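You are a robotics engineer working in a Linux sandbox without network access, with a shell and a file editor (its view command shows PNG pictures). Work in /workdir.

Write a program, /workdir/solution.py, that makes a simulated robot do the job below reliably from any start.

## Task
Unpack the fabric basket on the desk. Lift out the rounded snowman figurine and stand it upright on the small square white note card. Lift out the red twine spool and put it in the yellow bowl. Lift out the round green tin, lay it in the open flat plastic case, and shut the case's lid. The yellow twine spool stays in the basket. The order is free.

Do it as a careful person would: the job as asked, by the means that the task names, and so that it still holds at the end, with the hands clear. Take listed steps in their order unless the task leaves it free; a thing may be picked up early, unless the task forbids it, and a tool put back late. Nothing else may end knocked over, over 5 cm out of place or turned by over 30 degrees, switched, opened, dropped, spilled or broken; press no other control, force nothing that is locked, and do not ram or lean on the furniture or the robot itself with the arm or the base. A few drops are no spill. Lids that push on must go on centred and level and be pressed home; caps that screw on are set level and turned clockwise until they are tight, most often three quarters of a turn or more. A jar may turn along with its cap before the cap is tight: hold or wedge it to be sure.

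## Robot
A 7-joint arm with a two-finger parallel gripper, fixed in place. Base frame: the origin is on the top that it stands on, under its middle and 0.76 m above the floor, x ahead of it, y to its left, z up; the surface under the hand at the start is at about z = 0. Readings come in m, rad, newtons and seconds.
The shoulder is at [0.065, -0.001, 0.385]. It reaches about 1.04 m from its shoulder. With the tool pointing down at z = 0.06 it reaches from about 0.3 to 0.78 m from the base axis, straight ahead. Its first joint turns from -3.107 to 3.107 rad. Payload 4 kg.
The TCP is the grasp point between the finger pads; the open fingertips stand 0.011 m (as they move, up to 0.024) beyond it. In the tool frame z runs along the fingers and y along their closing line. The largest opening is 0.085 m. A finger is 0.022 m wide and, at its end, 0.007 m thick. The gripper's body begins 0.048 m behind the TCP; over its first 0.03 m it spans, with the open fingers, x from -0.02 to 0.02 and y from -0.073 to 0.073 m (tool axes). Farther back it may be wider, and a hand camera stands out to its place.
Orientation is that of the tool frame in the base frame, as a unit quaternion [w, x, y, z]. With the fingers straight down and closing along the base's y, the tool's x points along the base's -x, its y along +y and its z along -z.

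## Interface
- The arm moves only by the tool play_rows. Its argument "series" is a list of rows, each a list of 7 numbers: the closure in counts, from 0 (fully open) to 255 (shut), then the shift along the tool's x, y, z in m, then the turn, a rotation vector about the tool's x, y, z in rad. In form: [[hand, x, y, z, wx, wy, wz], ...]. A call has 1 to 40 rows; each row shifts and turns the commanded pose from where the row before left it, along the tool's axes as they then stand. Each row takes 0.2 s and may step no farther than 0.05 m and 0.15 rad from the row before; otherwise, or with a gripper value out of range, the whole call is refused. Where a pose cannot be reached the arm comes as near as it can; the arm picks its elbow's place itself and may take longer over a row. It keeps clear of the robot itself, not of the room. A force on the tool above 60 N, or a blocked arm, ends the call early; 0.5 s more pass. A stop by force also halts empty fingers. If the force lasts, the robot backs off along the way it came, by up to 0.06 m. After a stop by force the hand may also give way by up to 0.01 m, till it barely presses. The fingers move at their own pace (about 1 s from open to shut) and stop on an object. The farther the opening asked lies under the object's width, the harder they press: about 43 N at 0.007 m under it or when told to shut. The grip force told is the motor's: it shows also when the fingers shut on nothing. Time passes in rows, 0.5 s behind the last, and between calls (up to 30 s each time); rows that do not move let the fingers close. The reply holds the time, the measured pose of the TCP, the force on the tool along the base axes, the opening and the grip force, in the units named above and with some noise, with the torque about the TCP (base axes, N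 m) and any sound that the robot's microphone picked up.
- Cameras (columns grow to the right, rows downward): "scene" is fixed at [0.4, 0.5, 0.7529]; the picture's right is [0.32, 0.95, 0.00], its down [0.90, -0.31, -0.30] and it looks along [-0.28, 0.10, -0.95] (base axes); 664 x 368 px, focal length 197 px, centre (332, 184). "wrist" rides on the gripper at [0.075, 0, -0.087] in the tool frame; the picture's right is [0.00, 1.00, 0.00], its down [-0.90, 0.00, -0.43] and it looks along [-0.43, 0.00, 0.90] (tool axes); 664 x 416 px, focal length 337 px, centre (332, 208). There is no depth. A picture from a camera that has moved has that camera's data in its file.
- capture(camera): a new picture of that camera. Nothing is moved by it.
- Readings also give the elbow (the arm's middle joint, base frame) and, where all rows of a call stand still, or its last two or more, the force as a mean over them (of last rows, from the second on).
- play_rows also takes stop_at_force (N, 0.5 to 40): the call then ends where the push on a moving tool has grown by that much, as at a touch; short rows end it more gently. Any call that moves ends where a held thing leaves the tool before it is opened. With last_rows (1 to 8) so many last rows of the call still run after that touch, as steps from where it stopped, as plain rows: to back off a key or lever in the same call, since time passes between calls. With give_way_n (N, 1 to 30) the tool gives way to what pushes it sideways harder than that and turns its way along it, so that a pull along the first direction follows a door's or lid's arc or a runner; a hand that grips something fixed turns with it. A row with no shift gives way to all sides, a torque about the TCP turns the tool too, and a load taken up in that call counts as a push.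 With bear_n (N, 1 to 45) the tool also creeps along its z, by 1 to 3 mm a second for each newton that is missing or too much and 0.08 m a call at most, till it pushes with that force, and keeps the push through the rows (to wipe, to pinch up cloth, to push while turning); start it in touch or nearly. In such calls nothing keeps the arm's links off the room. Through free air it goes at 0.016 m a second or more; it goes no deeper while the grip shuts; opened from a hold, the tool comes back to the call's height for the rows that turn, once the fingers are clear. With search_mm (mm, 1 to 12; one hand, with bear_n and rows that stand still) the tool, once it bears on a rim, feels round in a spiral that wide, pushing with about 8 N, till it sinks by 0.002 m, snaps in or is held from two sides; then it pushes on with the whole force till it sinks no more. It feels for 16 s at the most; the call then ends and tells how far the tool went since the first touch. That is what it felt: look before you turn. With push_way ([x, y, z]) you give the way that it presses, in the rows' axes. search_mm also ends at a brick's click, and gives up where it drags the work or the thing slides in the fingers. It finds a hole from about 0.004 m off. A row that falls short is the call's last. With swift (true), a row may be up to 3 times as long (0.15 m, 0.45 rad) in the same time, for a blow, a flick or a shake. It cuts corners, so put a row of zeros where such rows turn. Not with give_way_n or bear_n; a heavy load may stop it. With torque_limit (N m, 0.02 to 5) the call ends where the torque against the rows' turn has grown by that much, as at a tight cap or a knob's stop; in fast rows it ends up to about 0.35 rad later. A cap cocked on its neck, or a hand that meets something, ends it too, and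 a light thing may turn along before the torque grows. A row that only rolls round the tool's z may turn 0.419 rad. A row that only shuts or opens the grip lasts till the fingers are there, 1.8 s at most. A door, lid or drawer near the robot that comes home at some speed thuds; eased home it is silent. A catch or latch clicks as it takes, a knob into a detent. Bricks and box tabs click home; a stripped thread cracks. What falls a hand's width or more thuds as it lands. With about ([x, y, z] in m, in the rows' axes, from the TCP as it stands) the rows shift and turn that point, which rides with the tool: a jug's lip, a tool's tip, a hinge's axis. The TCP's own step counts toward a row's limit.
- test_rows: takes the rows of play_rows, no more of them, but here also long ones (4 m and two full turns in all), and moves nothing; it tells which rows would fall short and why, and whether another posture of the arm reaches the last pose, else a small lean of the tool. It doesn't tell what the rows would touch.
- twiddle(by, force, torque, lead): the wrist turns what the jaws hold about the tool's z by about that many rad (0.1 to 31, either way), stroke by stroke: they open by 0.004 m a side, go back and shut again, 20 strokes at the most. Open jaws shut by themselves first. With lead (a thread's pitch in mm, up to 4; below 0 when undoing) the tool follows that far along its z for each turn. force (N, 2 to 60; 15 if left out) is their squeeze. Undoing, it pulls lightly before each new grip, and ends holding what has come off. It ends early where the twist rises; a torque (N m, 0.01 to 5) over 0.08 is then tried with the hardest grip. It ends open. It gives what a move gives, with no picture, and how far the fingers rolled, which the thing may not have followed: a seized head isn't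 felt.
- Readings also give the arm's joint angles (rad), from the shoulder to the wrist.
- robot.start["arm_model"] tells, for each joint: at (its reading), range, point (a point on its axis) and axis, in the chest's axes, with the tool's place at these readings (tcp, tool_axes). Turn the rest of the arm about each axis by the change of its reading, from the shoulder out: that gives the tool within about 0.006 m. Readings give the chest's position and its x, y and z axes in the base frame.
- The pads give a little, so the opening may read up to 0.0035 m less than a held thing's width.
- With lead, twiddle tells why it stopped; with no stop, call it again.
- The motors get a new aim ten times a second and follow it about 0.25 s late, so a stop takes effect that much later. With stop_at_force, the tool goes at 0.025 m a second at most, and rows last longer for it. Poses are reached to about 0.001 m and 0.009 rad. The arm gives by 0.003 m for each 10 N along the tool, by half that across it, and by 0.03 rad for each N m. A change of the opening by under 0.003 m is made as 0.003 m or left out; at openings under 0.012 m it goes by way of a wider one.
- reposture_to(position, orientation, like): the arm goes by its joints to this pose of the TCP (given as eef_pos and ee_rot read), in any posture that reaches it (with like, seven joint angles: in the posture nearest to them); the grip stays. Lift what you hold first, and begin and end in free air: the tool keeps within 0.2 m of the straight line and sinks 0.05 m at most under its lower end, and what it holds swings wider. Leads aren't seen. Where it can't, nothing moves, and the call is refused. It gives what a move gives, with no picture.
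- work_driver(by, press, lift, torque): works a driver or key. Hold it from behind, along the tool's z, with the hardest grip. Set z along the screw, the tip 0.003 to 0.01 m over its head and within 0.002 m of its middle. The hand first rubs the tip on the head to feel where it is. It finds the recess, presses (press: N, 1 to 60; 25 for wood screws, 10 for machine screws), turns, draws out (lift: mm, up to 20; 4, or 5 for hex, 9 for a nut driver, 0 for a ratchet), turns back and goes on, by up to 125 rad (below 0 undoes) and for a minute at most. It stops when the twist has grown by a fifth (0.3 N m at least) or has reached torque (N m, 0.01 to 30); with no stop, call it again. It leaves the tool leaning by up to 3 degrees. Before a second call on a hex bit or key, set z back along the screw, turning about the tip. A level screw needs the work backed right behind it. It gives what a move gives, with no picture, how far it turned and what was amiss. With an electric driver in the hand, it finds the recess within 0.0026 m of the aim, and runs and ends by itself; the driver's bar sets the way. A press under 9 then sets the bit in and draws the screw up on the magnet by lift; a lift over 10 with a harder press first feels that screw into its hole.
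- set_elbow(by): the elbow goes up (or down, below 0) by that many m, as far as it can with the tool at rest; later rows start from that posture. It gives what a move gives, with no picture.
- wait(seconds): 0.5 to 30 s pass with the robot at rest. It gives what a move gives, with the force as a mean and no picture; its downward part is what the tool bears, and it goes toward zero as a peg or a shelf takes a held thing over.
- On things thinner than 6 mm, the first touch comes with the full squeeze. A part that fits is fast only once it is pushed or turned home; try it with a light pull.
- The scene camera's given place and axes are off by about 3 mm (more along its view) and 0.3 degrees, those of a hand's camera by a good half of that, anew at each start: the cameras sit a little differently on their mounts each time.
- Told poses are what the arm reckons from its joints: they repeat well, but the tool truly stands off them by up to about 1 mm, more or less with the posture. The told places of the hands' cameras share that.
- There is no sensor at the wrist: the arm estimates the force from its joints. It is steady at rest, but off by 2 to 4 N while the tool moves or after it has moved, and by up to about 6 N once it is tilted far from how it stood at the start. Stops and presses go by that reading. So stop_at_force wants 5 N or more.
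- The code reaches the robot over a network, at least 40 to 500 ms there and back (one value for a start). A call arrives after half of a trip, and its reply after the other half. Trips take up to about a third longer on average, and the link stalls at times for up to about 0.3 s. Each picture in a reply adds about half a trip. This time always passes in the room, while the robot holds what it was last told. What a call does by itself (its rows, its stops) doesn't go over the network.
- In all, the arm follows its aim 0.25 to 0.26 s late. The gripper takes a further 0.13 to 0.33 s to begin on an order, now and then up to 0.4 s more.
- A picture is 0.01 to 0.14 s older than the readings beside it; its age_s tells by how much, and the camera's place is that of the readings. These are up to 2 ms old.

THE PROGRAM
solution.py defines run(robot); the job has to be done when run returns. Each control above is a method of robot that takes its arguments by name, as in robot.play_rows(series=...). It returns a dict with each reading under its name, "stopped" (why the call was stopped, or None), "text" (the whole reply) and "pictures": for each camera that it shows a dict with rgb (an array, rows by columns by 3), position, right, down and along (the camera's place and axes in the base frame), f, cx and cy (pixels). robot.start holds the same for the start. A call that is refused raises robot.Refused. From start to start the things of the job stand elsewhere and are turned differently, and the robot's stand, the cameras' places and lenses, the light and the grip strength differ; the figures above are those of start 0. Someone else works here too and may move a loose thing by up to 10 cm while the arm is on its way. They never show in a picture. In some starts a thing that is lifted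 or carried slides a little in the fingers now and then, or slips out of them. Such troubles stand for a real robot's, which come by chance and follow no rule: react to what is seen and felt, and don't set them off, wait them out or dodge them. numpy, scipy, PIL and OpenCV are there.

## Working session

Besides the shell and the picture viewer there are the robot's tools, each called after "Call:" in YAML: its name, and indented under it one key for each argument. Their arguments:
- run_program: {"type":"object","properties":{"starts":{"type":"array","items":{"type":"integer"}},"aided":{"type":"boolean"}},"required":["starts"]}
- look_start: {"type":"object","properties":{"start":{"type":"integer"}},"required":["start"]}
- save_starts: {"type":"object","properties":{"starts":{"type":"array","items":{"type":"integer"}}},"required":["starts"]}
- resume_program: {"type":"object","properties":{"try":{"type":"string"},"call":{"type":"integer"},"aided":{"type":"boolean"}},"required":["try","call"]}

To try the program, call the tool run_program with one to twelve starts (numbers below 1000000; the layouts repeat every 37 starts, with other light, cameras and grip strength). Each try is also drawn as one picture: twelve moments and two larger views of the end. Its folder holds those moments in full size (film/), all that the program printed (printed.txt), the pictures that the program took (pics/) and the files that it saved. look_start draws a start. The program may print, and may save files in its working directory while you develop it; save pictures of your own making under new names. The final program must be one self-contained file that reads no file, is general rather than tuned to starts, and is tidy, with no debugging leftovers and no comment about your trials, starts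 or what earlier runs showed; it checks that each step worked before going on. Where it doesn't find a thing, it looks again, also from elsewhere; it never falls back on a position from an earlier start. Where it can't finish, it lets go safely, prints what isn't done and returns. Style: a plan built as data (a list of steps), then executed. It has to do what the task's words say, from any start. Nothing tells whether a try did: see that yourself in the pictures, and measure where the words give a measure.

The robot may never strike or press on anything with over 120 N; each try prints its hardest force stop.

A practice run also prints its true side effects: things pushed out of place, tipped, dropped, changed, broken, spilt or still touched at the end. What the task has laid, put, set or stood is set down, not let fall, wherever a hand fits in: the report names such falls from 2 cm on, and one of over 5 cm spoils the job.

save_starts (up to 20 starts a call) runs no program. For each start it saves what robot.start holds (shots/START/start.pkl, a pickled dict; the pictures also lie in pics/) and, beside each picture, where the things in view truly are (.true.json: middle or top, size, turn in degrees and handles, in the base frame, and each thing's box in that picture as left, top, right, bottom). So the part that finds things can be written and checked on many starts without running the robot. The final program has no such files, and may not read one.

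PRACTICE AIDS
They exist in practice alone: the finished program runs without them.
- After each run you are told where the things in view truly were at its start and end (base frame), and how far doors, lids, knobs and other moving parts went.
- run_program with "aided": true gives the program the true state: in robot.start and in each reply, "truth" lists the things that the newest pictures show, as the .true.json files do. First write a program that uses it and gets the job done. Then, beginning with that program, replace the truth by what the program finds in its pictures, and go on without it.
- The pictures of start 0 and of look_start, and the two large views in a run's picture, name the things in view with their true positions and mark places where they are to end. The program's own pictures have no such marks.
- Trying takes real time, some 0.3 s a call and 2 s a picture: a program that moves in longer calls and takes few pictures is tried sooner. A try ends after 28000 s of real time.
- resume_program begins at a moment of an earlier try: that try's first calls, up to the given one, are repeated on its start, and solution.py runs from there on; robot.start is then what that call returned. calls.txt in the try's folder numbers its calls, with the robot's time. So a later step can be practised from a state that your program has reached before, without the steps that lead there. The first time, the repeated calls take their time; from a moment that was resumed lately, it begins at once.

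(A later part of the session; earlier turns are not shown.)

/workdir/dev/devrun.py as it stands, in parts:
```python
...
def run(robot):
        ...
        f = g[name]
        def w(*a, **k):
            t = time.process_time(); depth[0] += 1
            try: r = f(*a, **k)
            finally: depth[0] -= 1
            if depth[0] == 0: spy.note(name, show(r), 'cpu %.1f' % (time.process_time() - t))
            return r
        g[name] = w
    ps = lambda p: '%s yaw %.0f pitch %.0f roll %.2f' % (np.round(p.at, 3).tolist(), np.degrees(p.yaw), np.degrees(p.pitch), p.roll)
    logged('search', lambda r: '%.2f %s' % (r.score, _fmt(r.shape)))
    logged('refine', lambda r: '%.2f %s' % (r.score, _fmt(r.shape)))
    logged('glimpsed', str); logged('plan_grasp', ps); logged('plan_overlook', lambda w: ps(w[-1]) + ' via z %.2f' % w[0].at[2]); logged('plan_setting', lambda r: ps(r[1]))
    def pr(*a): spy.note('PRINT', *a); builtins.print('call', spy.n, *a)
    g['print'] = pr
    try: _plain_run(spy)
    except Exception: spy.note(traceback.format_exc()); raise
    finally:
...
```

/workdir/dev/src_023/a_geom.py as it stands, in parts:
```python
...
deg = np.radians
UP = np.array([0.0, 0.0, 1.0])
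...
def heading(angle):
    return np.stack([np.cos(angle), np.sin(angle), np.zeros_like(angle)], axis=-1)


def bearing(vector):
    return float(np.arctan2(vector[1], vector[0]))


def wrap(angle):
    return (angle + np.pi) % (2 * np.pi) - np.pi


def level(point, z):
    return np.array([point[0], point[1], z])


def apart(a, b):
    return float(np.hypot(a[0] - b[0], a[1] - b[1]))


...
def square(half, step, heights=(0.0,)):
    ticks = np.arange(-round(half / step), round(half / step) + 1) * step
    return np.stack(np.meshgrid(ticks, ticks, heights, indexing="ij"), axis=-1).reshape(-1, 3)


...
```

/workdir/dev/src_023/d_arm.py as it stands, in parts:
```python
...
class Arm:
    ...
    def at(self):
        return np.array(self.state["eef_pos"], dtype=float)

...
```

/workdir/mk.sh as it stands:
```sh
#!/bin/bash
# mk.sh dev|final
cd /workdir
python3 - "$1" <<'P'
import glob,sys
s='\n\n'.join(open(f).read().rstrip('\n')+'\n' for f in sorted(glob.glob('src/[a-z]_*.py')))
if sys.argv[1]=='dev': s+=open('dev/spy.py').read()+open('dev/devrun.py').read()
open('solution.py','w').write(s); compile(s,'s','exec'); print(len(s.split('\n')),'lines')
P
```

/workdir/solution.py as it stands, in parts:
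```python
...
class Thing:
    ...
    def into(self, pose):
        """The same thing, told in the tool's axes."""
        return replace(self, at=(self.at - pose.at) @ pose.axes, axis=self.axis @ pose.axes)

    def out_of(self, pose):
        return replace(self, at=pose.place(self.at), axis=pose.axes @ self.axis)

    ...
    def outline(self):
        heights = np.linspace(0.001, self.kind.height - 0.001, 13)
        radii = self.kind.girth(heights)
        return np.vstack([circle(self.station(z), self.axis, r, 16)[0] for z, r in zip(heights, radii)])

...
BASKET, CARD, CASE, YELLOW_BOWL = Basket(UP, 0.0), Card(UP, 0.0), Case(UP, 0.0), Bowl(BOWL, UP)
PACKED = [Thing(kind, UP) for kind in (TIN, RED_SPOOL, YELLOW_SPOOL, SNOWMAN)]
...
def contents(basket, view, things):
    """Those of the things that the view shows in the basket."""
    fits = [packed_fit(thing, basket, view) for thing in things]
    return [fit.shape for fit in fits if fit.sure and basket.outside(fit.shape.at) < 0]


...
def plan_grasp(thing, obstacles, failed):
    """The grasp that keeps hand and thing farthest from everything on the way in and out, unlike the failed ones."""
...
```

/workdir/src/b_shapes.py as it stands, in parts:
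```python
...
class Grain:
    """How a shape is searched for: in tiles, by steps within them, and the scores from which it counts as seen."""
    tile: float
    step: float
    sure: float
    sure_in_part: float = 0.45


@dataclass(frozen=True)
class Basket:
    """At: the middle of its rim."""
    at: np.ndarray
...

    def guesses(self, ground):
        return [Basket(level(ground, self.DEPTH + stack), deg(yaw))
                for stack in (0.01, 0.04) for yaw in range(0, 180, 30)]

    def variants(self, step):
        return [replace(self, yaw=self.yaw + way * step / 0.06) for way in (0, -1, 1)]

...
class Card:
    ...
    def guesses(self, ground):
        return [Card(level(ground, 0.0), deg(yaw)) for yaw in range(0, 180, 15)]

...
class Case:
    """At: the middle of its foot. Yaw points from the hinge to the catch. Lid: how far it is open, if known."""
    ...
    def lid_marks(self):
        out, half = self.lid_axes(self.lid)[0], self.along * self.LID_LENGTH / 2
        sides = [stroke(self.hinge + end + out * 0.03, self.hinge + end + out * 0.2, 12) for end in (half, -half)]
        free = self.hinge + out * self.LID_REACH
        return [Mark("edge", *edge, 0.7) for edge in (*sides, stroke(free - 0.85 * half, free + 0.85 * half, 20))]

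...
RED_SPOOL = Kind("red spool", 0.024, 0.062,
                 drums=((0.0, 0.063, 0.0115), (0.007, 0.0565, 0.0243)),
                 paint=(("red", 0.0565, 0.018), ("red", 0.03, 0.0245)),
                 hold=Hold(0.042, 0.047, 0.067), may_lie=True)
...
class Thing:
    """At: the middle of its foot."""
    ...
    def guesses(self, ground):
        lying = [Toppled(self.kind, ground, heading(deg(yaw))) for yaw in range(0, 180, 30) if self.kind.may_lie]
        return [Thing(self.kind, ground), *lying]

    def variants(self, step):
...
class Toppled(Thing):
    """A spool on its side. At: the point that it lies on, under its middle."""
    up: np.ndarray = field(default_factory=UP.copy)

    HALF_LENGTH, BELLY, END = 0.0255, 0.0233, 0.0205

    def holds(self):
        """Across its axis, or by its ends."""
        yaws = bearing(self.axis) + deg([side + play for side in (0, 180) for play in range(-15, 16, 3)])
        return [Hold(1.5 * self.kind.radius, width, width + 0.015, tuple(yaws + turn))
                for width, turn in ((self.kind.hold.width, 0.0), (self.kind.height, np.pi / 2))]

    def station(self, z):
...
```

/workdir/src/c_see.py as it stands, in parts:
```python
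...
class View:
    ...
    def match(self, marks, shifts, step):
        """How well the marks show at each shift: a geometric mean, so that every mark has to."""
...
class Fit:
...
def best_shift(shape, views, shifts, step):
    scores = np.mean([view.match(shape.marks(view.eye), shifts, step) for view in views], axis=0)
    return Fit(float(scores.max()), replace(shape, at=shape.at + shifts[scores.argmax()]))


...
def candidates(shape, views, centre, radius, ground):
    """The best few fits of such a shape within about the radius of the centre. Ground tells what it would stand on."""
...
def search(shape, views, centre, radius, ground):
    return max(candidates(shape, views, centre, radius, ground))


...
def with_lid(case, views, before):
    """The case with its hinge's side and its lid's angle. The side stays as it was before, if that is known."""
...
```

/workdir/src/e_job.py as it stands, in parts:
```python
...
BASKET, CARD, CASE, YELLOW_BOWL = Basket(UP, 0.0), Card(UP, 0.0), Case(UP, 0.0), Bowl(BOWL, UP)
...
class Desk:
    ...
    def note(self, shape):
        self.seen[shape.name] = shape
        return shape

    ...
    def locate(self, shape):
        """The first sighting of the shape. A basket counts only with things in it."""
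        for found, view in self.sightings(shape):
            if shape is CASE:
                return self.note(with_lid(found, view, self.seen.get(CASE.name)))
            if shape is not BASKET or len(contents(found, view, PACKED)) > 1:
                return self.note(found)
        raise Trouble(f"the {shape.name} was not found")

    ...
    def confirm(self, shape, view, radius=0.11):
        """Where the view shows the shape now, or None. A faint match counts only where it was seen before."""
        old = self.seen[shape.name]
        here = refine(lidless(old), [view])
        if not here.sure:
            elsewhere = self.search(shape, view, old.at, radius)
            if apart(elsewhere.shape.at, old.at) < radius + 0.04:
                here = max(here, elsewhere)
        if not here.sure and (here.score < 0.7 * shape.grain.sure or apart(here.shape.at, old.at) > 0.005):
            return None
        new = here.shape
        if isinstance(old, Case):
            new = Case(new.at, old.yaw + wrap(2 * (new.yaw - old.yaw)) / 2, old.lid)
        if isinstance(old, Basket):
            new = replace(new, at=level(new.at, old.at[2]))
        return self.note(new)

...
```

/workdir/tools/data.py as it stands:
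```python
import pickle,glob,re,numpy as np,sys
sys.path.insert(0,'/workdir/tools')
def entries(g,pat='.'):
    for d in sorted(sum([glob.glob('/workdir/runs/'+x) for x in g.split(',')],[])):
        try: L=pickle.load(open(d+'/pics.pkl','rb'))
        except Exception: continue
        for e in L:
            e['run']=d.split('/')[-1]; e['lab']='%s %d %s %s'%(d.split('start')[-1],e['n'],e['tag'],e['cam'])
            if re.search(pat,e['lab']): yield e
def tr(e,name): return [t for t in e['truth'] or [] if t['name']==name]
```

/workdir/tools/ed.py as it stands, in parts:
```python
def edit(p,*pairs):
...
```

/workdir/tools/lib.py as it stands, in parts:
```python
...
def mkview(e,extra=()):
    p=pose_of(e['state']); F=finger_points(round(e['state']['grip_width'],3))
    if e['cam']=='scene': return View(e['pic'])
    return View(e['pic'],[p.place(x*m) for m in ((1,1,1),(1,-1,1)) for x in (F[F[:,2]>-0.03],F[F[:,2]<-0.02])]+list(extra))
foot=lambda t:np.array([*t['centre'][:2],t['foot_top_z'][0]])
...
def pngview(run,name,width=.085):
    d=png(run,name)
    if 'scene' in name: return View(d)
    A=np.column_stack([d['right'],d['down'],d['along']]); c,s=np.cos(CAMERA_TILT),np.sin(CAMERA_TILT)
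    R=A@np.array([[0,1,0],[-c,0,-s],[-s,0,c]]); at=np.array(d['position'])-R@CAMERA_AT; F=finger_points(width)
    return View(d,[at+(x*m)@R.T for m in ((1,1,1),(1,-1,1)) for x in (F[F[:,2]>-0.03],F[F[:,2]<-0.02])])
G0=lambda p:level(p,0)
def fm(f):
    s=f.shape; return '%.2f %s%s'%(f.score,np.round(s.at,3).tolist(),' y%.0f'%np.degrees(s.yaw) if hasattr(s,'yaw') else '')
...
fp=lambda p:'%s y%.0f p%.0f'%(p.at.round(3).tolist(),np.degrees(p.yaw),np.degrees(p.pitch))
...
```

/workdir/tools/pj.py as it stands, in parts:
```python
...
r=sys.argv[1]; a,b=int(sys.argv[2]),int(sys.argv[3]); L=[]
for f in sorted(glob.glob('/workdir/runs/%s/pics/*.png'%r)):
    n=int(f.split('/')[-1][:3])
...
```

```bash
cd /workdir; sed -n 250,545p src/e_job.py
```

```text
    marks = np.vstack([marks + shift for shift in square(0.02, 0.02)[::2]])
    farthest, options = apart(place.at, desk.basket.at) + 0.03, []
    for turn, shift, z in product(swings(20), square(0.15, 0.03), {start.at[2], max(start.at[2], 0.335)}):
        pose = Pose(level(place.at, z) + shift, start.yaw + turn, start.pitch)
        if pose.in_reach and max(apart(pose.at, desk.basket.at), apart(pose.eye, desk.basket.at)) < farthest:
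            shown = view.sees(start.place((marks - pose.at) @ pose.axes)).mean()
            cost = 0.04 * abs(pose.roll - start.roll) + 0.5 * apart(pose.eye, place.at) + 0.3 * z
            options.append((cost - shown, pose))
    for _, pose in sorted(options, key=lambda option: option[0])[:60]:
        way = plan_way(start, pose, load, desk.obstacles())
        if way:
            return way
    raise Trouble(f"there is no way to the {place.name}")


def plan_setting(start, load, place, desk):
    """The way to above the place, and the pose that stands the load there with most room for the hand."""
    hand, options = hand_points(load.kind.hold.opening), []
    beside = desk.obstacles(place.name) if isinstance(place, Bowl) else desk.obstacles()
    for turn in swings(10):
        pose = Pose(np.zeros(3), start.yaw + turn, start.pitch)
        pose = pose.shifted(place.seat - pose.place(load.at))
        if pose.in_reach and pose.raised(start.at[2]).in_reach:
            shaft = [pose.raised(z) for z in np.arange(pose.at[2], TRAVEL_Z, 0.025)]
            room = min(0.025, clearance(shaft, hand, beside))
            options.append((0.004 * abs(pose.roll - start.roll) - room, room, pose))
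    for _, room, pose in sorted(options, key=lambda option: option[0]):
        way = room > 0.004 and plan_way(start, pose.raised(start.at[2]), load, desk.obstacles())
        if way:
            return way, pose
    raise Trouble(f"there is no room to set the {load.name} down")


def lid_pose(case, basket, angle, gap=0.0, reach=0.2):
    """The shut fingers' tips at the lid's outer face, the camera on the basket's side."""
    side = 1 if case.front @ (basket.at - case.at) > 0 else -1
    lean = deg(np.interp(angle, deg([0, 45, 80]), [-10, 0, 12]))
    pose = Pose(np.zeros(3), bearing(side * case.front), -side * lean)
    out, normal = case.lid_axes(angle)
    tips = case.hinge + reach * out + normal * (case.LID_HALF + gap + 0.011 * abs(pose.axes[:, 0] @ normal))
    return pose.shifted(tips - 0.024 * pose.axes[:, 2])


# ---------------------------------------------------------------- the job

ATTEMPTS = 5
AJAR = deg(4.5)


class Job:
    """The steps of the job. Each can be begun again after trouble, from whatever the cameras then show."""

    def __init__(self, robot):
        self.arm = Arm(robot)
        self.desk = Desk(self.arm)
        self.troubles = (Trouble, robot.Refused)
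        self.grasp = self.hold = None
        self.failed_grasps = []
        self.way_out = None
        self.doubted = set()

    def survey(self):
        self.desk.survey_basket()

    def find(self, place):
        self.desk.locate(place)
        self.doubted.discard(place.name)

    def transfer(self, kind, place):
        if place.name in self.doubted or place.name not in self.desk.seen:
            self.find(place)
        thing = self.desk.find_thing(kind)
        if not self.desk.seen[place.name].bears(thing):
            self.pick(thing)
            self.put(place)
            self.check(kind, place)

    def lifted(self):
        """The pose behind the last grasp at which the thing hangs above the basket's rim."""
        return self.grasp.backed_to(self.desk.basket.at[2] + 0.037 + self.hold.height)

    def pick(self, thing):
        arm, desk, name = self.arm, self.desk, thing.name
        for _ in range(3):
            grasp, hold = plan_grasp(thing, desk.obstacles(name), self.failed_grasps)
            arm.jaws(hold.opening)
            arm.travel(grasp.backed_to(TRAVEL_Z))
            self.way_out = grasp.backed_to(max(desk.basket.at[2] + 0.045, grasp.at[2] + 0.09))
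            arm.move(self.way_out)
            planned, thing = thing, desk.confirm(thing, arm.look())
            if thing is None:
                raise Trouble(f"the {name} is not where it was seen")
            if apart(thing.at, planned.at) < 0.004 and thing.upright == planned.upright:
                break
        else:
            raise Trouble(f"the {name} was not seen in the same place twice")
        grasp = grasp.shifted(level(thing.at - planned.at, 0.0) / 2)
        self.failed_grasps.append(grasp)
        arm.move(grasp.backed(0.05), guard=LIGHT_TOUCH)
        thing = desk.confirm(thing, arm.look(), 0.05)
        if thing is None or apart(thing.at, grasp.at) > 0.006:
            raise Trouble(f"the {name} has moved")
        arm.move(grasp, guard=LIGHT_TOUCH)
        arm.jaws(0.0)
        if abs(arm.width - hold.width) > 0.007:
            arm.jaws(hold.opening)
            raise Trouble(f"the fingers did not close on the {name}")
        self.grasp, self.hold = self.failed_grasps.pop(), hold
        self.way_out = self.lifted()
        arm.load = replace(desk.seen.pop(name), at=level(grasp.at, thing.at[2])).into(grasp)
        arm.move(grasp.shifted(0.01 * UP))
        self.back_out()

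    def sight(self, place):
        """Carries the load to where the camera sees the place, and tells where it is now. Glare tells nothing new."""
        arm, desk = self.arm, self.desk
        view, old = arm.look(), desk.seen[place.name]
        for shift in [np.zeros(3), *(0.07 * heading(turns(4)))]:
            arm.move(*plan_overlook(arm.pose, view, arm.load, replace(old, at=old.at + shift), desk), step=0.03)
            view = arm.look()
            if desk.confirm(place, view) or (place is CARD and glare([view], [old.at])[0] > 0.6):
                return desk.seen[place.name]
        self.doubted.add(place.name)
        raise Trouble(f"the {place.name} is not where it was seen")

    def put(self, place):
        """Sets the load on the place. If the last look from just above leaves a doubt, it looks from higher again."""
        arm, doubtful = self.arm, None
        for _ in range(3):
            target = self.sight(place)
            way, pose = plan_setting(arm.pose, arm.load, target, self.desk)
            arm.move(*way, step=0.03)
            self.way_out = way[-1]
            arm.move(pose.shifted(0.07 * UP), step=0.03)
            if glimpsed(lidless(target), arm.look()) or (doubtful and apart(doubtful.at, target.at) < 0.005):
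                self.touch_down(pose)
                return
            doubtful = target
            self.back_out()
        raise Trouble(f"the {place.name} was not seen in the same place twice")

    def touch_down(self, pose):
        """Lowers the load until it stands, and lets go. It touches early if it has slid down in the fingers."""
        arm, kind, way = self.arm, self.arm.load.kind, [pose, pose.shifted(-0.022 * UP)]
        touched = arm.feel(way, 0.003, 6)
        if touched and arm.at[2] > pose.at[2] + 0.006:
            touched = arm.feel(way, 0.002, 6)
        if not touched or arm.at[2] - pose.at[2] > kind.height - self.hold.height + 0.018:
            raise Trouble(f"the {kind.name} did not come to stand where it should")
        self.release()

    def release(self):
        self.desk.note_released(self.arm.unload())
        self.arm.jaws(self.hold.opening)
        self.back_out()

    def back_out(self):
        if self.way_out is not None:
            self.arm.move(self.way_out, step=0.025)
            self.way_out = None

    def check(self, kind, place):
        """Looks from aside whether the thing rests on its place."""
        desk = self.desk
        self.arm.jaws(FULL_OPEN)
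        at = desk.seen[kind.name].at
        aside = 0.13 if place is CARD else 0.0
        view = desk.look_down(at + aside * unit(level(desk.basket.at - at, 0.0)), bearing(at - desk.basket.at))
        thing = view and desk.confirm(Thing(kind, UP), view)
        if thing:
            desk.confirm(place, view)
        if not thing or not desk.seen[place.name].bears(thing):
            raise Trouble(f"the {kind.name} does not rest on its place")

    def review(self, kind, place):
        """Brings the thing back if it no longer rests on its place."""
        if not self.tried(Job.check, kind, place):
            self.transfer(kind, place)

    def swing_lid(self):
        """Pushes the open lid over from behind, until it is just ajar."""
        arm, desk = self.arm, self.desk
        arm.jaws(FULL_OPEN)
        case = desk.locate(CASE)
        arm.jaws(0.0)
        first = lid_pose(case, desk.basket, case.lid, 0.018)
        arm.travel(first.raised(TRAVEL_Z).shifted(0.1 * heading(first.yaw)))
        self.way_out = first.backed_to(TRAVEL_Z)
        arm.move(self.way_out)
        arm.move(first, guard=LIGHT_TOUCH)
        arc = [lid_pose(case, desk.basket, angle) for angle in np.linspace(case.lid, AJAR, 16)]
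        arm.move(*arc, step=0.01, guard=15)
        self.way_out = None
        desk.note(replace(case, lid=AJAR))

    def latch_lid(self):
        """Presses the lid, harder each time, until the catch clicks or the lid is felt to be down."""
        arm, basket, case = self.arm, self.desk.basket, self.desk.seen[CASE.name]
        ajar, shut = (lid_pose(case, basket, angle, reach=0.19) for angle in (AJAR, 0.0))
        self.way_out = ajar.raised(TRAVEL_Z)
        arm.move(ajar.raised(max(arm.at[2], ajar.at[2])), ajar, guard=15)
        for force in (12, 20, 30, 40):
            clicks = arm.clicks
            touched = arm.feel([shut.shifted(-(0.006 + 0.0004 * force) * UP)], 0.002, force)
            latched = arm.clicks > clicks or (touched and arm.at[2] < shut.at[2])
            arm.feel([ajar.shifted(0.008 * UP)], 0.02, None)
            if latched:
                self.desk.note(replace(case, lid=0.0))
                self.back_out()
                return
        raise Trouble("the lid's catch did not take")

    def put_back(self):
        arm, grasp, above = self.arm, self.grasp, self.lifted()
        arm.move(*(plan_way(arm.pose, above, arm.load, self.desk.obstacles()) or [above]), step=0.03)
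        self.way_out = above
        arm.move(grasp.backed(0.04), guard=LIGHT_TOUCH)
        self.touch_down(grasp)

    def set_down_here(self):
        self.way_out = self.arm.pose
        self.arm.feel([self.arm.pose.raised(0.02)], 0.01, LIGHT_TOUCH)
        self.release()

    def recover(self):
        """Gets the hand clear and empty. A load goes back to where it was taken from, or else straight down."""
        self.tried(Job.back_out)
        for remedy in (Job.put_back, Job.set_down_here):
            if self.arm.load:
                self.tried(remedy)
                self.tried(Job.back_out)

    def withdraw(self):
        self.arm.rise()
        self.arm.jaws(FULL_OPEN)

    def tried(self, action, *arguments):
        """Whether the action went through without trouble."""
        try:
            action(self, *arguments)
            return True
        except self.troubles as trouble:
            print(f"trouble: {trouble}")
            if isinstance(trouble, Slip):
                self.desk.note_released(trouble.thing)
            return False

    def carry_out(self, step):
        for _ in range(ATTEMPTS):
            if self.tried(step.action, *step.arguments):
                return True
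            self.recover()
        return False


@dataclass(frozen=True, eq=False)
class Step:
    what: str
    action: object
    arguments: tuple = ()
    needs: tuple = ()


SURVEY = Step("find the basket and its things", Job.survey)
STAND_SNOWMAN = Step("stand the snowman on the note card", Job.transfer, (SNOWMAN, CARD), (SURVEY,))
STOW_SPOOL = Step("put the red spool in the bowl", Job.transfer, (RED_SPOOL, YELLOW_BOWL), (SURVEY,))
STOW_TIN = Step("lay the tin in the case", Job.transfer, (TIN, CASE), (SURVEY,))
SWING_LID = Step("swing the case's lid down", Job.swing_lid, (), (STOW_TIN,))
PLAN = [
    SURVEY,
    Step("find the case", Job.find, (CASE,), (SURVEY,)),
    Step("find the bowl", Job.find, (YELLOW_BOWL,), (SURVEY,)),
    STAND_SNOWMAN,
    STOW_SPOOL,
    STOW_TIN,
    SWING_LID,
    Step("press the lid home", Job.latch_lid, (), (SWING_LID,)),
    Step("see that the spool is still in the bowl", Job.review, (RED_SPOOL, YELLOW_BOWL), (STOW_SPOOL,)),
    Step("see that the snowman still stands on the card", Job.review, (SNOWMAN, CARD), (STAND_SNOWMAN,)),
]


def run(robot):
    """Goes through the plan, and then once more through what is left of it."""
    job, done = Job(robot), set()
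    for step in 2 * PLAN:
        if step not in done and done.issuperset(step.needs) and job.carry_out(step):
            done.add(step)
    job.tried(Job.withdraw)
    undone = [step.what for step in PLAN if step not in done]
    print("not done: " + "; ".join(undone) if undone else "the job is done")
```

```bash
cd /workdir; cat /tmp/a.py; echo ------; cat tools/lib.py; echo -----; cat tools/ed.py; ls runs | tail -40; nproc
```

```text
exec(open('/workdir/tools/lib.py').read())
def both(V,c,r,ground):
    C=candidates(Thing(RED_SPOOL,UP),V,c,r,ground)
    return max([f for f in C if f.shape.upright],default=None),max([f for f in C if not f.shape.upright],default=None)
sc=lambda f:round(f.score,2) if f else 0
if sys.argv[1]=='0':
    o=[]
    for e in entries('018_*,022_start30*','wrist'):
        if not re.search('find_thing:s|pick:spool|check:spool|survey',e['tag']): continue
        sp=sorted(tr(e,'twine spool'),key=lambda t:-t['centre'][1])
        if not sp or sp[0]['centre'][1]<.2: continue
        p=foot(sp[0]); t=time.time(); a,b=both([mkview(e)],p+(.01,.01,0),.05,lambda q:level(q,p[2])); o.append((round(sc(a)-sc(b),2),sc(a),sc(b),e['lab'][:16]))
    print(len(o),*sorted(o)[:8],sep='\n'); print('max lying',max(x[2] for x in o),time.time()-t)
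else:
    for n in ('065','069','072','074','076'):
        a,b=both([pngview('023_start426',n+'_wrist')],np.array([.325,.283,0]),.085,lambda q:level(q,.037)); print(n,sc(a),fm(b),round(np.degrees(bearing(b.shape.axis))))
    for e in entries('022_start200','wrist'):
        if e['n']>=63 and (e['n'] in (63,65,81,99,101)):
            a,b=both([mkview(e)],np.array([.396,.141,0]),.085,lambda q:level(q,.037)); print(e['n'],a and fm(a),b and fm(b),[(t['centre'],t.get('tilt')) for t in tr(e,'twine spool') if t['centre'][1]>.1])
------
import sys,time; sys.path.insert(0,'/workdir/tools')
from data import *
import os
for f in sorted(glob.glob('/workdir/src/[a-e]_*.py')): exec(compile(open(f).read(),f,'exec'))
def pose_of(s):
    R=Rotation.from_quat(np.roll(s['ee_rot'],-1)).as_matrix(); x,y,z=R.T; yaw=bearing(y)+np.pi/2
    return Pose(np.array(s['eef_pos']),yaw,float(np.arctan2(z@heading(yaw),-z[2])))
def mkview(e,extra=()):
    p=pose_of(e['state']); F=finger_points(round(e['state']['grip_width'],3))
    if e['cam']=='scene': return View(e['pic'])
    return View(e['pic'],[p.place(x*m) for m in ((1,1,1),(1,-1,1)) for x in (F[F[:,2]>-0.03],F[F[:,2]<-0.02])]+list(extra))
foot=lambda t:np.array([*t['centre'][:2],t['foot_top_z'][0]])
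def true_shapes(e):
    o={}
    for t in e['truth'] or []:
        n=t['name']
        if n=='fabric basket': o['basket']=Basket(level(t['centre'],.196),deg(t['yaw']))
        if n=='note card': o['note card']=Card(level(t['centre'],0.0005),deg(t['yaw']+90))
        if n=='glazed bowl': o['bowl']=Thing(BOWL,foot(t))
        if n=='snowman figurine': o['snowman']=Thing(SNOWMAN,foot(t))
        if n=='ring tin': o['tin']=Thing(TIN,foot(t))
        if n=='project case' and 'centre' in t or n=='project case' and 'case' not in o:
            l=tr(e,'project case lid'); o['case']=Case(level(t.get('centre',t.get('top')),0),deg(t['yaw']-90),deg(l[0]['now']) if l else None)
    sp=sorted(tr(e,'twine spool'),key=lambda t:-t['centre'][1])
    if len(sp)==2: o['red spool']=Thing(RED_SPOOL,foot(sp[0])); o['yellow spool']=Thing(YELLOW_SPOOL,foot(sp[1]))
    return o
def draw(e,shapes,col=(255,0,255),im=None,k=1):
    v=mkview(e)
    if im is None:
        im=e['pic']['rgb'].copy(); im[v.blind>0]//=2; im=cv2.resize(im,None,fx=k,fy=k,interpolation=cv2.INTER_CUBIC)
    for s in shapes:
        for m in s.marks(v.eye):
            for p in v.project(m.points):
                if np.abs(p).max()<5000: cv2.circle(im,tuple(((p+.5)*k*16-8).astype(int).tolist()),14,col if m.tangents is not None else (0,255,255),-1,cv2.LINE_AA,4)
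    return im
import json
def png(run,name):
    p='/workdir/runs/%s/pics/%s'%(run,name); d=json.load(open(p+'.json')); d['rgb']=cv2.imread(p+'.png')[...,::-1].copy(); return d
def pngview(run,name,width=.085):
    d=png(run,name)
    if 'scene' in name: return View(d)
    A=np.column_stack([d['right'],d['down'],d['along']]); c,s=np.cos(CAMERA_TILT),np.sin(CAMERA_TILT)
    R=A@np.array([[0,1,0],[-c,0,-s],[-s,0,c]]); at=np.array(d['position'])-R@CAMERA_AT; F=finger_points(width)
    return View(d,[at+(x*m)@R.T for m in ((1,1,1),(1,-1,1)) for x in (F[F[:,2]>-0.03],F[F[:,2]<-0.02])])
G0=lambda p:level(p,0)
def fm(f):
    s=f.shape; return '%.2f %s%s'%(f.score,np.round(s.at,3).tolist(),' y%.0f'%np.degrees(s.yaw) if hasattr(s,'yaw') else '')
def shot(n):
    s=pickle.load(open('/workdir/shots/%s/start.pkl'%n,'rb')); T={}
    for c in ('scene','wrist'):
        j=json.load(open('/workdir/shots/%s/pics/000_%s.true.json'%(n,c)))
        for t in (j if isinstance(j,list) else j.get('things',j.get('truth'))): T.setdefault(t['name'],t)
    V=[View(s['pictures']['scene']),mkview(dict(state=s,cam='wrist',pic=s['pictures']['wrist']))]
    return s,V,T
SHOTS=sorted(int(x) for x in os.listdir('/workdir/shots'))
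def pngpose(run,name):
    d=png(run,name); A=np.column_stack([d['right'],d['down'],d['along']]); c,s=np.cos(CAMERA_TILT),np.sin(CAMERA_TILT)
    R=A@np.array([[0,1,0],[-c,0,-s],[-s,0,c]]); yaw=bearing(R[:,1])+np.pi/2
    return Pose(np.array(d['position'])-R@CAMERA_AT,yaw,float(np.arctan2(R[:,2]@heading(yaw),-R[2,2])))
def heldview(run,name,kind):
    p=pngpose(run,name); F=finger_points(kind.hold.width); t=Thing(kind,p.at-UP*kind.hold.height)
    return View(png(run,name),[p.place(x*m) for m in ((1,1,1),(1,-1,1)) for x in (F[F[:,2]>-0.03],F[F[:,2]<-0.02])]+[t.outline()])
fp=lambda p:'%s y%.0f p%.0f'%(p.at.round(3).tolist(),np.degrees(p.yaw),np.degrees(p.pitch))
def names(run): return [p.split('/')[-1][:-4] for p in sorted(glob.glob('/workdir/runs/%s/pics/*wrist.png'%run))]
-----
def edit(p,*pairs):
    s=open(p).read()
    for a,b in pairs:
        if isinstance(a,tuple):
            i=s.index(a[0]); j=s.index(a[1],i); s=s[:i]+b+s[j:]
        else:
            assert s.count(a)==1,(s.count(a),a)
            s=s.replace(a,b)
    open(p,'w').write(s)
013_start86
013_start91
014_start74
015_start74
016_start76
016_start78
016_start79
016_start80
016_start81
016_start83
016_start87
016_start88
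017_start87
018_start10
018_start21
018_start26
018_start30
018_start31
018_start35
018_start4
018_start87
019_start200
019_start203
019_start206
019_start209
019_start212
019_start215
019_start228
019_start230
022_start200
022_start302
022_start309
023_start415
023_start422
023_start423
023_start426
023_start427
023_start429
023_start430
023_start432
2
```

```bash
cd /workdir; cat > /tmp/e.py <<'E'
exec(open('/workdir/tools/ed.py').read())
edit('src/b_shapes.py',
('''        lying = [Toppled(self.kind, ground, heading(deg(yaw))) for yaw in range(0, 180, 30) if self.kind.may_lie]
        return [Thing(self.kind, ground), *lying]
''','''        return [Thing(self.kind, ground)]
'''),
('''    def variants(self, step):
        return [replace(self, axis=heading(''','''    def guesses(self, ground):
        return [Toppled(self.kind, ground, heading(deg(yaw))) for yaw in range(0, 180, 30)]

    def variants(self, step):
        return [replace(self, axis=heading('''))
E
python3 /tmp/e.py
cat > /tmp/a.py <<'E'
exec(open('/workdir/tools/lib.py').read())
def both(V,c,r,ground):
    return search(Thing(RED_SPOOL,UP),V,c,r,ground),search(Toppled(RED_SPOOL,UP),V,c,r,ground)
sc=lambda f:round(f.score,2) if f else 0
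if sys.argv[1]=='0':
    o=[]
    for e in entries('018_*,022_start30*','wrist'):
        if not re.search('find_thing:s|pick:spool|check:spool|survey',e['tag']): continue
        sp=sorted(tr(e,'twine spool'),key=lambda t:-t['centre'][1])
        if not sp or sp[0]['centre'][1]<.2: continue
        p=foot(sp[0]); t=time.time(); a,b=both([mkview(e)],p+(.01,.01,0),.05,lambda q:level(q,p[2])); o.append((round(sc(a)/sc(b),2),sc(a),sc(b),e['lab'][:16],e['tag'][:22],round(e['pic']['position'][2],2)))
    print(len(o),*sorted(o)[:14],sep='\n'); print('max lying',max(x[2] for x in o),'min standing',sorted(x[1] for x in o)[:6],time.time()-t)
else:
    for n in ('065','069','072','074','076'):
        a,b=both([pngview('023_start426',n+'_wrist')],np.array([.325,.283,0]),.085,lambda q:level(q,.037)); print(n,sc(a),fm(b),round(np.degrees(bearing(b.shape.axis))))
    for e in entries('022_start200','wrist'):
        if e['n']>=63 and (e['n'] in (63,65,81,99,101)):
            a,b=both([mkview(e)],np.array([.396,.141,0]),.085,lambda q:level(q,.037)); print(e['n'],a and fm(a),b and fm(b),[(t['centre'],t.get('tilt')) for t in tr(e,'twine spool') if t['centre'][1]>.1])
E
(python3 /tmp/a.py 0 > /tmp/o0 2>&1 &  python3 /tmp/a.py 1 >/tmp/o1 2>&1; wait); cat /tmp/o0 /tmp/o1
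```

```text
94
(0.72, 0.5, 0.69, '31 61 pick:spool', 'pick:spool', np.float64(0.19))
(0.75, 0.52, 0.69, '10 64 pick:spool', 'pick:spool', np.float64(0.19))
(0.78, 0.49, 0.63, '35 49 pick:spool', 'pick:spool', np.float64(0.2))
(0.83, 0.57, 0.69, '30 50 pick:spool', 'pick:spool', np.float64(0.19))
(0.86, 0.54, 0.63, '87 61 pick:spool', 'pick:spool', np.float64(0.19))
(0.86, 0.55, 0.64, '26 50 pick:spool', 'pick:spool', np.float64(0.2))
(0.86, 0.59, 0.69, '21 57 pick:spool', 'pick:spool', np.float64(0.19))
(0.89, 0.58, 0.65, '4 73 pick:spool ', 'pick:spool', np.float64(0.2))
(0.96, 0.53, 0.55, '309 17 pick:spoo', 'pick:spool', np.float64(0.21))
(0.97, 0.58, 0.6, '302 17 pick:spoo', 'pick:spool', np.float64(0.2))
(1.0, 0.56, 0.56, '302 35 pick:spoo', 'pick:spool', np.float64(0.21))
(1.02, 0.58, 0.57, '302 53 pick:spoo', 'pick:spool', np.float64(0.21))
(1.06, 0.55, 0.52, '10 4 survey_bask', 'survey_basket', np.float64(0.47))
(1.06, 0.55, 0.52, '87 4 survey_bask', 'survey_basket', np.float64(0.47))
max lying 0.69 min standing [0.42, 0.44, 0.49, 0.49, 0.5, 0.52] 0.45079898834228516
065 0.32 0.70 [0.371, 0.27, 0.037] 124
069 0.3 0.75 [0.369, 0.264, 0.037] 119
072 0.32 0.74 [0.372, 0.259, 0.037] 120
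074 0.32 0.77 [0.372, 0.259, 0.037] 117
076 0.31 0.74 [0.372, 0.26, 0.037] 119
63 0.37 [0.428, 0.182, 0.037] 0.71 [0.433, 0.184, 0.037] [([0.435, 0.186, 0.072], 64)]
65 0.37 [0.428, 0.182, 0.037] 0.71 [0.432, 0.185, 0.037] [([0.435, 0.186, 0.072], 64)]
81 0.33 [0.43, 0.185, 0.037] 0.68 [0.435, 0.186, 0.037] [([0.437, 0.186, 0.071], 67)]
99 0.36 [0.446, 0.149, 0.037] 0.76 [0.441, 0.152, 0.037] [([0.441, 0.154, 0.059], 90)]
101 0.35 [0.446, 0.15, 0.037] 0.76 [0.442, 0.152, 0.037] [([0.441, 0.154, 0.059], 90)]
```

```bash
cd /workdir; cat > /tmp/e.py <<'E'
exec(open('/workdir/tools/ed.py').read())
edit('src/b_shapes.py',
('''    """How a shape is searched for: in tiles, by steps within them, and the scores from which it counts as seen."""
    tile: float
    step: float
    sure: float
    sure_in_part: float = 0.45
''','''    """How a shape is searched for: in tiles, by steps within them, and the scores from which it counts as seen.

    A plain shape matches easily, so its score is taken at a discount.
    """
    tile: float
    step: float
    sure: float
    sure_in_part: float = 0.45
    discount: float = 1.0
'''),
('''    up: np.ndarray = field(default_factory=UP.copy)

    HALF_LENGTH''','''    up: np.ndarray = field(default_factory=UP.copy)
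    grain = replace(Thing.grain, discount=0.61)
    HALF_LENGTH'''))
edit('src/c_see.py',
('''    return Fit(float(scores.max()), replace''','''    return Fit(shape.grain.discount * float(scores.max()), replace'''),
('''    return max(candidates(shape, views, centre, radius, ground))
''','''    """The best fit of such a shape, upright or, if it may lie so, on its side."""
    forms = [shape, Toppled(shape.kind, centre)] if isinstance(shape, Thing) and shape.kind.may_lie else [shape]
    return max(fit for form in forms for fit in candidates(form, views, centre, radius, ground))
'''))
E
python3 /tmp/e.py; ls runs/023_start415/ runs/023_start415/pics | head -60; cat runs/023_start415/calls.txt | head -30; cat runs/023_start415/printed.txt
```

```text
runs/023_start415/:
calls.txt
film
film.png
pics
printed.txt
solution.py

runs/023_start415/pics:
000_scene.json
000_scene.png
000_wrist.json
000_wrist.png
003_wrist.json
003_wrist.png
005_wrist.json
005_wrist.png
007_wrist.json
007_wrist.png
010_wrist.json
010_wrist.png
011_scene.json
011_scene.png
014_wrist.json
014_wrist.png
016_wrist.json
016_wrist.png
019_wrist.json
019_wrist.png
022_wrist.json
022_wrist.png
025_wrist.json
025_wrist.png
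030_wrist.json
030_wrist.png
032_wrist.json
032_wrist.png
038_wrist.json
038_wrist.png
041_wrist.json
041_wrist.png
044_wrist.json
044_wrist.png
052_wrist.json
052_wrist.png
055_wrist.json
055_wrist.png
060_wrist.json
060_wrist.png
063_wrist.json
063_wrist.png
069_wrist.json
069_wrist.png
071_wrist.json
071_wrist.png
075_wrist.json
075_wrist.png
082_wrist.json
082_wrist.png
085_wrist.json
1 10.6 s reposture_to
2 10.7 s capture
3 13.8 s reposture_to
4 13.9 s capture
5 15.5 s reposture_to
6 15.6 s capture
7 27.9 s reposture_to
8 27.9 s capture
9 30.9 s capture
10 43.7 s reposture_to
11 43.8 s capture
12 46.1 s reposture_to
13 46.2 s capture
14 49.7 s reposture_to
15 49.8 s capture
16 58.4 s reposture_to
17 58.5 s capture
18 63.9 s reposture_to
19 64.0 s capture
20 66.4 s play_rows
21 74.7 s reposture_to
22 75.9 s play_rows
23 76.0 s capture
24 79.0 s play_rows
25 79.1 s capture
26 81.9 s play_rows
27 83.5 s play_rows
28 84.3 s play_rows
29 86.5 s play_rows
30 86.6 s capture
trouble: the hand met something on its way
trouble: the hand met something on its way
trouble: the case is not where it was seen
trouble: the case is not where it was seen
trouble: there is no room to set the tin down
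trouble: the tin did not come to stand where it should
trouble: the tin slipped out of the fingers
trouble: the case is not where it was seen
trouble: the case was not found
trouble: the case was not found
trouble: the case was not found
trouble: the case was not found
trouble: the case was not found
not done: lay the tin in the case; swing the case's lid down; press the lid home
```

```bash
cd /workdir; cat > /tmp/h.py <<'E'
exec(open('/workdir/tools/lib.py').read())
runs=sorted(os.path.basename(p) for p in glob.glob('/workdir/runs/019_*')+glob.glob('/workdir/runs/023_*'))
for run in runs[int(sys.argv[1])::2]:
    allp=[p.split('/')[-1][:-4] for p in sorted(glob.glob('/workdir/runs/%s/pics/*.png'%run))]
    sc=[n for n in allp if 'scene' in n]
    if len(sc)<2: continue
    i=allp.index(sc[1]); over=[sc[1],'000_wrist',allp[i-2],allp[i-1]]; V=[pngview(run,n) for n in over]
    close=[]
    for n in allp[i+1:i+5]:
        v=pngview(run,n); f=search(CASE,[v],level(v.eye,0),.3,G0); close.append((n,v))
        if f.sure and apart(f.shape.at,v.eye)<.06: break
    else: print(run,'no case'); continue
    c=f.shape; lids=range(20,92,2)
    S=np.array([[[w.match(Case(c.at,y,deg(l)).lid_marks(),square(.003,.0015),.002).max() for l in lids] for y in (c.yaw,c.yaw+np.pi)] for w in V+[v for _,v in close]])
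    T=S.sum(0); s,l=np.unravel_index(T.argmax(),T.shape)
    print(run,int(run[9:])%37,'case %.2f'%f.score,c.at[:2].round(2),'yaw %.0f'%np.degrees(wrap(c.yaw+s*np.pi)),'lid',lids[l],'sum %.2f/%.2f'%(T[s].max(),T[1-s].max()),'|',' '.join('%.2f/%.2f'%(x[s].max(),x[1-s].max()) for x in S),'| last lid',lids[S[-1][s].argmax()])
E
(python3 /tmp/h.py 0 > /tmp/o0 2>&1 &  python3 /tmp/h.py 1 >/tmp/o1 2>&1; wait); cat /tmp/o0 /tmp/o1 | sort
```

```text
019_start203 18 case 0.48 [0.18 0.49] yaw -45 lid 80 sum 2.33/1.39 | 0.56/0.20 0.45/0.42 0.17/0.16 0.15/0.15 0.37/0.35 0.72/0.26 | last lid 80
019_start206 21 case 0.45 [0.15 0.53] yaw -45 lid 80 sum 1.99/1.14 | 0.47/0.28 0.23/0.23 0.16/0.18 0.16/0.18 0.37/0.33 0.61/0.24 | last lid 80
019_start209 24 case 0.44 [0.25 0.49] yaw -45 lid 80 sum 2.65/1.09 | 0.72/0.19 0.59/0.45 0.17/0.17 0.15/0.15 0.34/0.33 0.68/0.24 | last lid 80
019_start212 27 case 0.45 [0.25 0.49] yaw -45 lid 80 sum 2.05/1.10 | 0.40/0.18 0.21/0.26 0.17/0.18 0.15/0.15 0.36/0.34 0.78/0.25 | last lid 80
019_start215 30 case 0.48 [0.14 0.53] yaw -45 lid 80 sum 2.32/1.07 | 0.67/0.21 0.60/0.39 0.16/0.17 0.16/0.16 0.73/0.26 | last lid 80
019_start228 6 case 0.45 [0.22 0.55] yaw 136 lid 80 sum 2.07/1.22 | 0.37/0.18 0.16/0.15 0.22/0.16 0.21/0.16 0.33/0.16 0.35/0.26 0.45/0.30 | last lid 80
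019_start230 no case
023_start415 8 case 0.46 [0.33 0.53] yaw 135 lid 80 sum 2.09/1.18 | 0.32/0.26 0.50/0.29 0.23/0.18 0.21/0.16 0.45/0.30 0.41/0.29 | last lid 80
023_start422 15 case 0.45 [0.25 0.42] yaw -45 lid 80 sum 2.08/1.22 | 0.65/0.22 0.19/0.18 0.17/0.17 0.16/0.17 0.17/0.16 0.33/0.36 0.71/0.25 | last lid 80
023_start423 16 case 0.50 [0.18 0.49] yaw -45 lid 80 sum 1.89/1.01 | 0.61/0.22 0.34/0.37 0.17/0.17 0.15/0.18 0.73/0.26 | last lid 80
023_start426 19 case 0.42 [0.18 0.56] yaw -45 lid 80 sum 1.81/1.08 | 0.34/0.17 0.19/0.17 0.17/0.17 0.15/0.16 0.37/0.31 0.63/0.26 | last lid 80
023_start427 20 case 0.45 [0.25 0.49] yaw -45 lid 80 sum 1.57/1.01 | 0.27/0.18 0.21/0.19 0.17/0.16 0.15/0.15 0.17/0.16 0.71/0.27 | last lid 80
023_start429 22 case 0.46 [0.22 0.53] yaw -45 lid 80 sum 1.36/0.83 | 0.41/0.12 0.21/0.18 0.17/0.17 0.15/0.18 0.59/0.23 | last lid 80
023_start430 23 case 0.50 [0.18 0.56] yaw -45 lid 80 sum 2.40/0.92 | 0.79/0.15 0.48/0.37 0.16/0.16 0.16/0.16 0.81/0.25 | last lid 80
023_start432 25 case 0.50 [0.14 0.53] yaw -45 lid 80 sum 2.07/1.02 | 0.66/0.20 0.47/0.39 0.16/0.18 0.16/0.17 0.74/0.24 | last lid 80
```

```bash
cd /workdir; cat > /tmp/e.py <<'E'
exec(open('/workdir/tools/ed.py').read())
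edit('src/e_job.py',
('''                return self.note(with_lid(found, view, self.seen.get(CASE.name)))
''','''                before = self.seen.get(CASE.name)
                return self.note(with_lid(found, [view] if before else [*self.overview, view], before))
'''),
('''        if not here.sure and (here.score < 0.7 * shape.grain.sure or apart(here.shape.at, old.at) > 0.005):
            return None
''','''        stayed = apart(here.shape.at, old.at) < max(0.005, 0.8 * shape.grain.step)
        if not here.sure and (here.score < 0.7 * shape.grain.sure or not stayed):
            return None
'''))
E
python3 /tmp/e.py; ./mk.sh dev; cat dev/devrun.py; cat dev/spy.py | head -70; diff <(cat dev/src_023/*.py) <(cat src/*.py) | grep -c '^[<>]'
```

```text
1471 lines


import pickle, time, traceback, builtins
_plain_run = run
def _fmt(s):
    x = '%s %s' % (s.name, np.round(s.at, 4).tolist())
    if hasattr(s, 'yaw'): x += ' yaw %.1f' % np.degrees(s.yaw)
    if getattr(s, 'lid', None) is not None: x += ' lid %.1f' % np.degrees(s.lid)
    if hasattr(s, 'axis') and s.axis[2] < 0.999: x += ' axis %s' % np.round(s.axis, 2).tolist()
    return x
def run(robot):
    spy = Spy(robot); g = globals(); stack = []
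    def tagged(cls, name, label=None):
        f = getattr(cls, name)
        def w(self, *a, **k):
            stack.append(name + ''.join(':' + x.name.split()[-1] for x in a if hasattr(x, 'name'))[:9]); spy.tag = '/'.join(stack)
            try: return f(self, *a, **k)
            finally: stack.pop(); spy.tag = '/'.join(stack)
        setattr(cls, name, w)
    for n in ('pick', 'put', 'sight', 'touch_down', 'check', 'swing_lid', 'latch_lid', 'recover', 'put_back'): tagged(Job, n)
    for n in ('locate', 'survey_basket', 'find_thing'): tagged(Desk, n)
    note = Desk.note
    def n2(self, shape):
        spy.note('note', _fmt(shape)); spy.pics[-1].setdefault('notes', []).append(_fmt(shape)); return note(self, shape)
    Desk.note = n2
    depth = [0]
    def logged(name, show):
        f = g[name]
        def w(*a, **k):
            t = time.process_time(); depth[0] += 1
            try: r = f(*a, **k)
            finally: depth[0] -= 1
            if depth[0] == 0: spy.note(name, show(r), 'cpu %.1f' % (time.process_time() - t))
            return r
        g[name] = w
    ps = lambda p: '%s yaw %.0f pitch %.0f roll %.2f' % (np.round(p.at, 3).tolist(), np.degrees(p.yaw), np.degrees(p.pitch), p.roll)
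    logged('search', lambda r: '%.2f %s' % (r.score, _fmt(r.shape)))
    logged('refine', lambda r: '%.2f %s' % (r.score, _fmt(r.shape)))
    logged('glimpsed', str); logged('plan_grasp', ps); logged('plan_overlook', lambda w: ps(w[-1]) + ' via z %.2f' % w[0].at[2]); logged('plan_setting', lambda r: ps(r[1]))
    def pr(*a): spy.note('PRINT', *a); builtins.print('call', spy.n, *a)
    g['print'] = pr
    try: _plain_run(spy)
    except Exception: spy.note(traceback.format_exc()); raise
    finally:
        import resource; spy.note('rss', resource.getrusage(resource.RUSAGE_SELF).ru_maxrss // 1024, 'cpu total', round(time.process_time())); spy.save()


class Spy:
    def __init__(self, robot):
        self._r = robot; self.start = robot.start; self.Refused = robot.Refused; self.n = 0
        self.truth = list(robot.start.get('truth', [])); self.last = robot.start
        self.pics = [dict(n=0, tag='start', cam=c, pic=p, truth=robot.start.get('truth'), state={k: v for k, v in robot.start.items() if k not in ('pictures', 'truth')}) for c, p in robot.start['pictures'].items()]
        self.tag = ''; self.lines = []
    def __getattr__(self, name):
        f = getattr(self._r, name)
        def call(**kw):
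            rep = f(**kw); self.n += 1
            if name == 'capture':
                self.truth = rep.get('truth', [])
                self.pics.append(dict(n=self.n, tag=self.tag, cam=kw['camera'], pic=rep['pictures'][kw['camera']], truth=rep.get('truth'), state={k: v for k, v in self.last.items() if k not in ('pictures', 'truth')}))
                self.lines.append('%d capture %s' % (self.n, self.tag))
            elif name != 'test_rows':
                self.last = rep
                extra = [l for l in rep['text'].split('\n') if l.split(':')[0] not in ('time_s', 'eef_pos', 'ee_rot', 'wrist_force', 'moment', 'grip_width', 'grip_force', 'joint angles', 'elbow', 'chest position', 'chest axes') and not l.startswith('joints allow')]
                self.lines.append('%d %s %s t=%s p=%s F=%s w=%s g=%s q=%s %s' % (self.n, name[:4], self.tag, rep['time_s'], rep['eef_pos'], rep['wrist_force'], rep['grip_width'], rep['grip_force'], np.round(rep['joint angles'], 1).tolist(), ' | '.join(e[:110] for e in extra)))
            return rep
        return call
    def note(self, *a):
        self.lines.append('    # ' + ' '.join(str(x) for x in a))
    def save(self):
        pickle.dump(self.pics, open('pics.pkl', 'wb')); open('trace.txt', 'w').write('\n'.join(self.lines) + '\n')
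183
```

```bash
cd /workdir; sed -i "s/logged('plan_grasp', ps)/logged('plan_grasp', lambda r: ps(r[0]) + ' width %.3f' % r[1].width)/" dev/devrun.py; ./mk.sh dev; python3 -m pyflakes solution.py 2>&1 | head; cat > /tmp/t.py <<'E'
exec(open('/workdir/tools/lib.py').read())
# planning for a lying spool, from the pictures of an earlier try
v=pngview('023_start426','069_wrist')
b=search(BASKET,[v],np.array([.325,.283,0]),.1,G0); print(fm(b)); B=replace(b.shape,at=level(b.shape.at,.196))
T=contents(B,v,PACKED); print([(t.name,type(t).__name__,t.at.round(3)) for t in T])
s=[t for t in T if t.kind is RED_SPOOL][0]
t=time.time(); g,h=plan_grasp(s,[B]+[t for t in T if t is not s],[]); print(fp(g),h.width,h.height,time.time()-t)
load=replace(s,at=level(g.at,s.at[2])).into(g); print(load, load.out_of(g).outline().min(0),load.out_of(g).outline().max(0))
E
python3 /tmp/t.py
```

```text
1471 lines
python3.13: No module named pyflakes
0.52 [0.322, 0.285, 0.195] y138
[('tin', 'Thing', array([0.268, 0.286, 0.037])), ('red spool', 'Toppled', array([0.369, 0.265, 0.037])), ('yellow spool', 'Thing', array([0.323, 0.215, 0.037]))]
[0.369, 0.265, 0.073] y17 p16 0.062 0.036000000000000004 0.6150052547454834
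Toppled(kind=Kind(name='red spool', radius=0.024, height=0.062, balls=(), drums=((0.0, 0.063, 0.0115), (0.007, 0.0565, 0.0243)), rings=(), paint=(('red', 0.0565, 0.018), ('red', 0.03, 0.0245)), hold=Hold(height=0.042, width=0.047, opening=0.067, yaws=(np.float64(0.0), np.float64(0.05235987755982988), np.float64(0.10471975511965977), np.float64(0.15707963267948966), np.float64(0.20943951023931953), np.float64(0.2617993877991494), np.float64(0.3141592653589793), np.float64(0.36651914291880916), np.float64(0.41887902047863906), np.float64(0.47123889803846897), np.float64(0.5235987755982988), np.float64(0.5759586531581287), np.float64(0.6283185307179586), np.float64(0.6806784082777885), np.float64(0.7330382858376183), np.float64(0.7853981633974483), np.float64(0.8377580409572781), np.float64(0.890117918517108), np.float64(0.9424777960769379), np.float64(0.9948376736367678), np.float64(1.0471975511965976), np.float64(1.0995574287564276), np.float64(1.1519173063162573), np.float64(1.2042771838760873), np.float64(1.2566370614359172), np.float64(1.308996938995747), np.float64(1.361356816555577), np.float64(1.413716694115407), np.float64(1.4660765716752366), np.float64(1.5184364492350666), np.float64(1.5707963267948966), np.float64(1.6231562043547263), np.float64(1.6755160819145563), np.float64(1.7278759594743862), np.float64(1.780235837034216), np.float64(1.832595714594046), np.float64(1.8849555921538759), np.float64(1.9373154697137056), np.float64(1.9896753472735356), np.float64(2.0420352248333655), np.float64(2.0943951023931953), np.float64(2.146754979953025), np.float64(2.199114857512855), np.float64(2.251474735072685), np.float64(2.3038346126325147), np.float64(2.356194490192345), np.float64(2.4085543677521746), np.float64(2.4609142453120043), np.float64(2.5132741228718345),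 np.float64(2.5656340004316642), np.float64(2.617993877991494), np.float64(2.670353755551324), np.float64(2.722713633111154), np.float64(2.7750735106709836), np.float64(2.827433388230814), np.float64(2.8797932657906435), np.float64(2.9321531433504733), np.float64(2.9845130209103035), np.float64(3.036872898470133), np.float64(3.089232776029963), np.float64(3.141592653589793), np.float64(3.193952531149623), np.float64(3.2463124087094526), np.float64(3.2986722862692828), np.float64(3.3510321638291125), np.float64(3.4033920413889422), np.float64(3.4557519189487724), np.float64(3.508111796508602), np.float64(3.560471674068432), np.float64(3.612831551628262), np.float64(3.665191429188092), np.float64(3.7175513067479216), np.float64(3.7699111843077517), np.float64(3.8222710618675815), np.float64(3.874630939427411), np.float64(3.9269908169872414), np.float64(3.979350694547071), np.float64(4.031710572106901), np.float64(4.084070449666731), np.float64(4.13643032722656), np.float64(4.1887902047863905), np.float64(4.241150082346221), np.float64(4.29350995990605), np.float64(4.34586983746588), np.float64(4.39822971502571), np.float64(4.45058959258554), np.float64(4.50294947014537), np.float64(4.5553093477052), np.float64(4.607669225265029), np.float64(4.6600291028248595), np.float64(4.71238898038469), np.float64(4.764748857944519), np.float64(4.817108735504349), np.float64(4.869468613064179), np.float64(4.921828490624009), np.float64(4.974188368183839), np.float64(5.026548245743669), np.float64(5.078908123303498), np.float64(5.1312680008633285), np.float64(5.183627878423159), np.float64(5.235987755982988), np.float64(5.288347633542818), np.float64(5.340707511102648), np.float64(5.393067388662478), np.float64(5.445427266222308), np.float64(5.497787143782138), np.float64(5.550147021341967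), np.float64(5.602506898901797), np.float64(5.654866776461628), np.float64(5.707226654021457), np.float64(5.759586531581287), np.float64(5.811946409141117), np.float64(5.864306286700947), np.float64(5.916666164260777), np.float64(5.969026041820607), np.float64(6.021385919380436), np.float64(6.073745796940266), np.float64(6.126105674500097), np.float64(6.178465552059926), np.float64(6.230825429619756))), may_lie=True), at=array([-0.00992294,  0.        ,  0.03460542]), axis=array([-0.19985754, -0.9781476 , -0.05730823]), up=array([ 0.27563736,  0.        , -0.9612617 ])) [0.33553915 0.23282688 0.0367    ] [0.39986484 0.29828795 0.0853    ]
```

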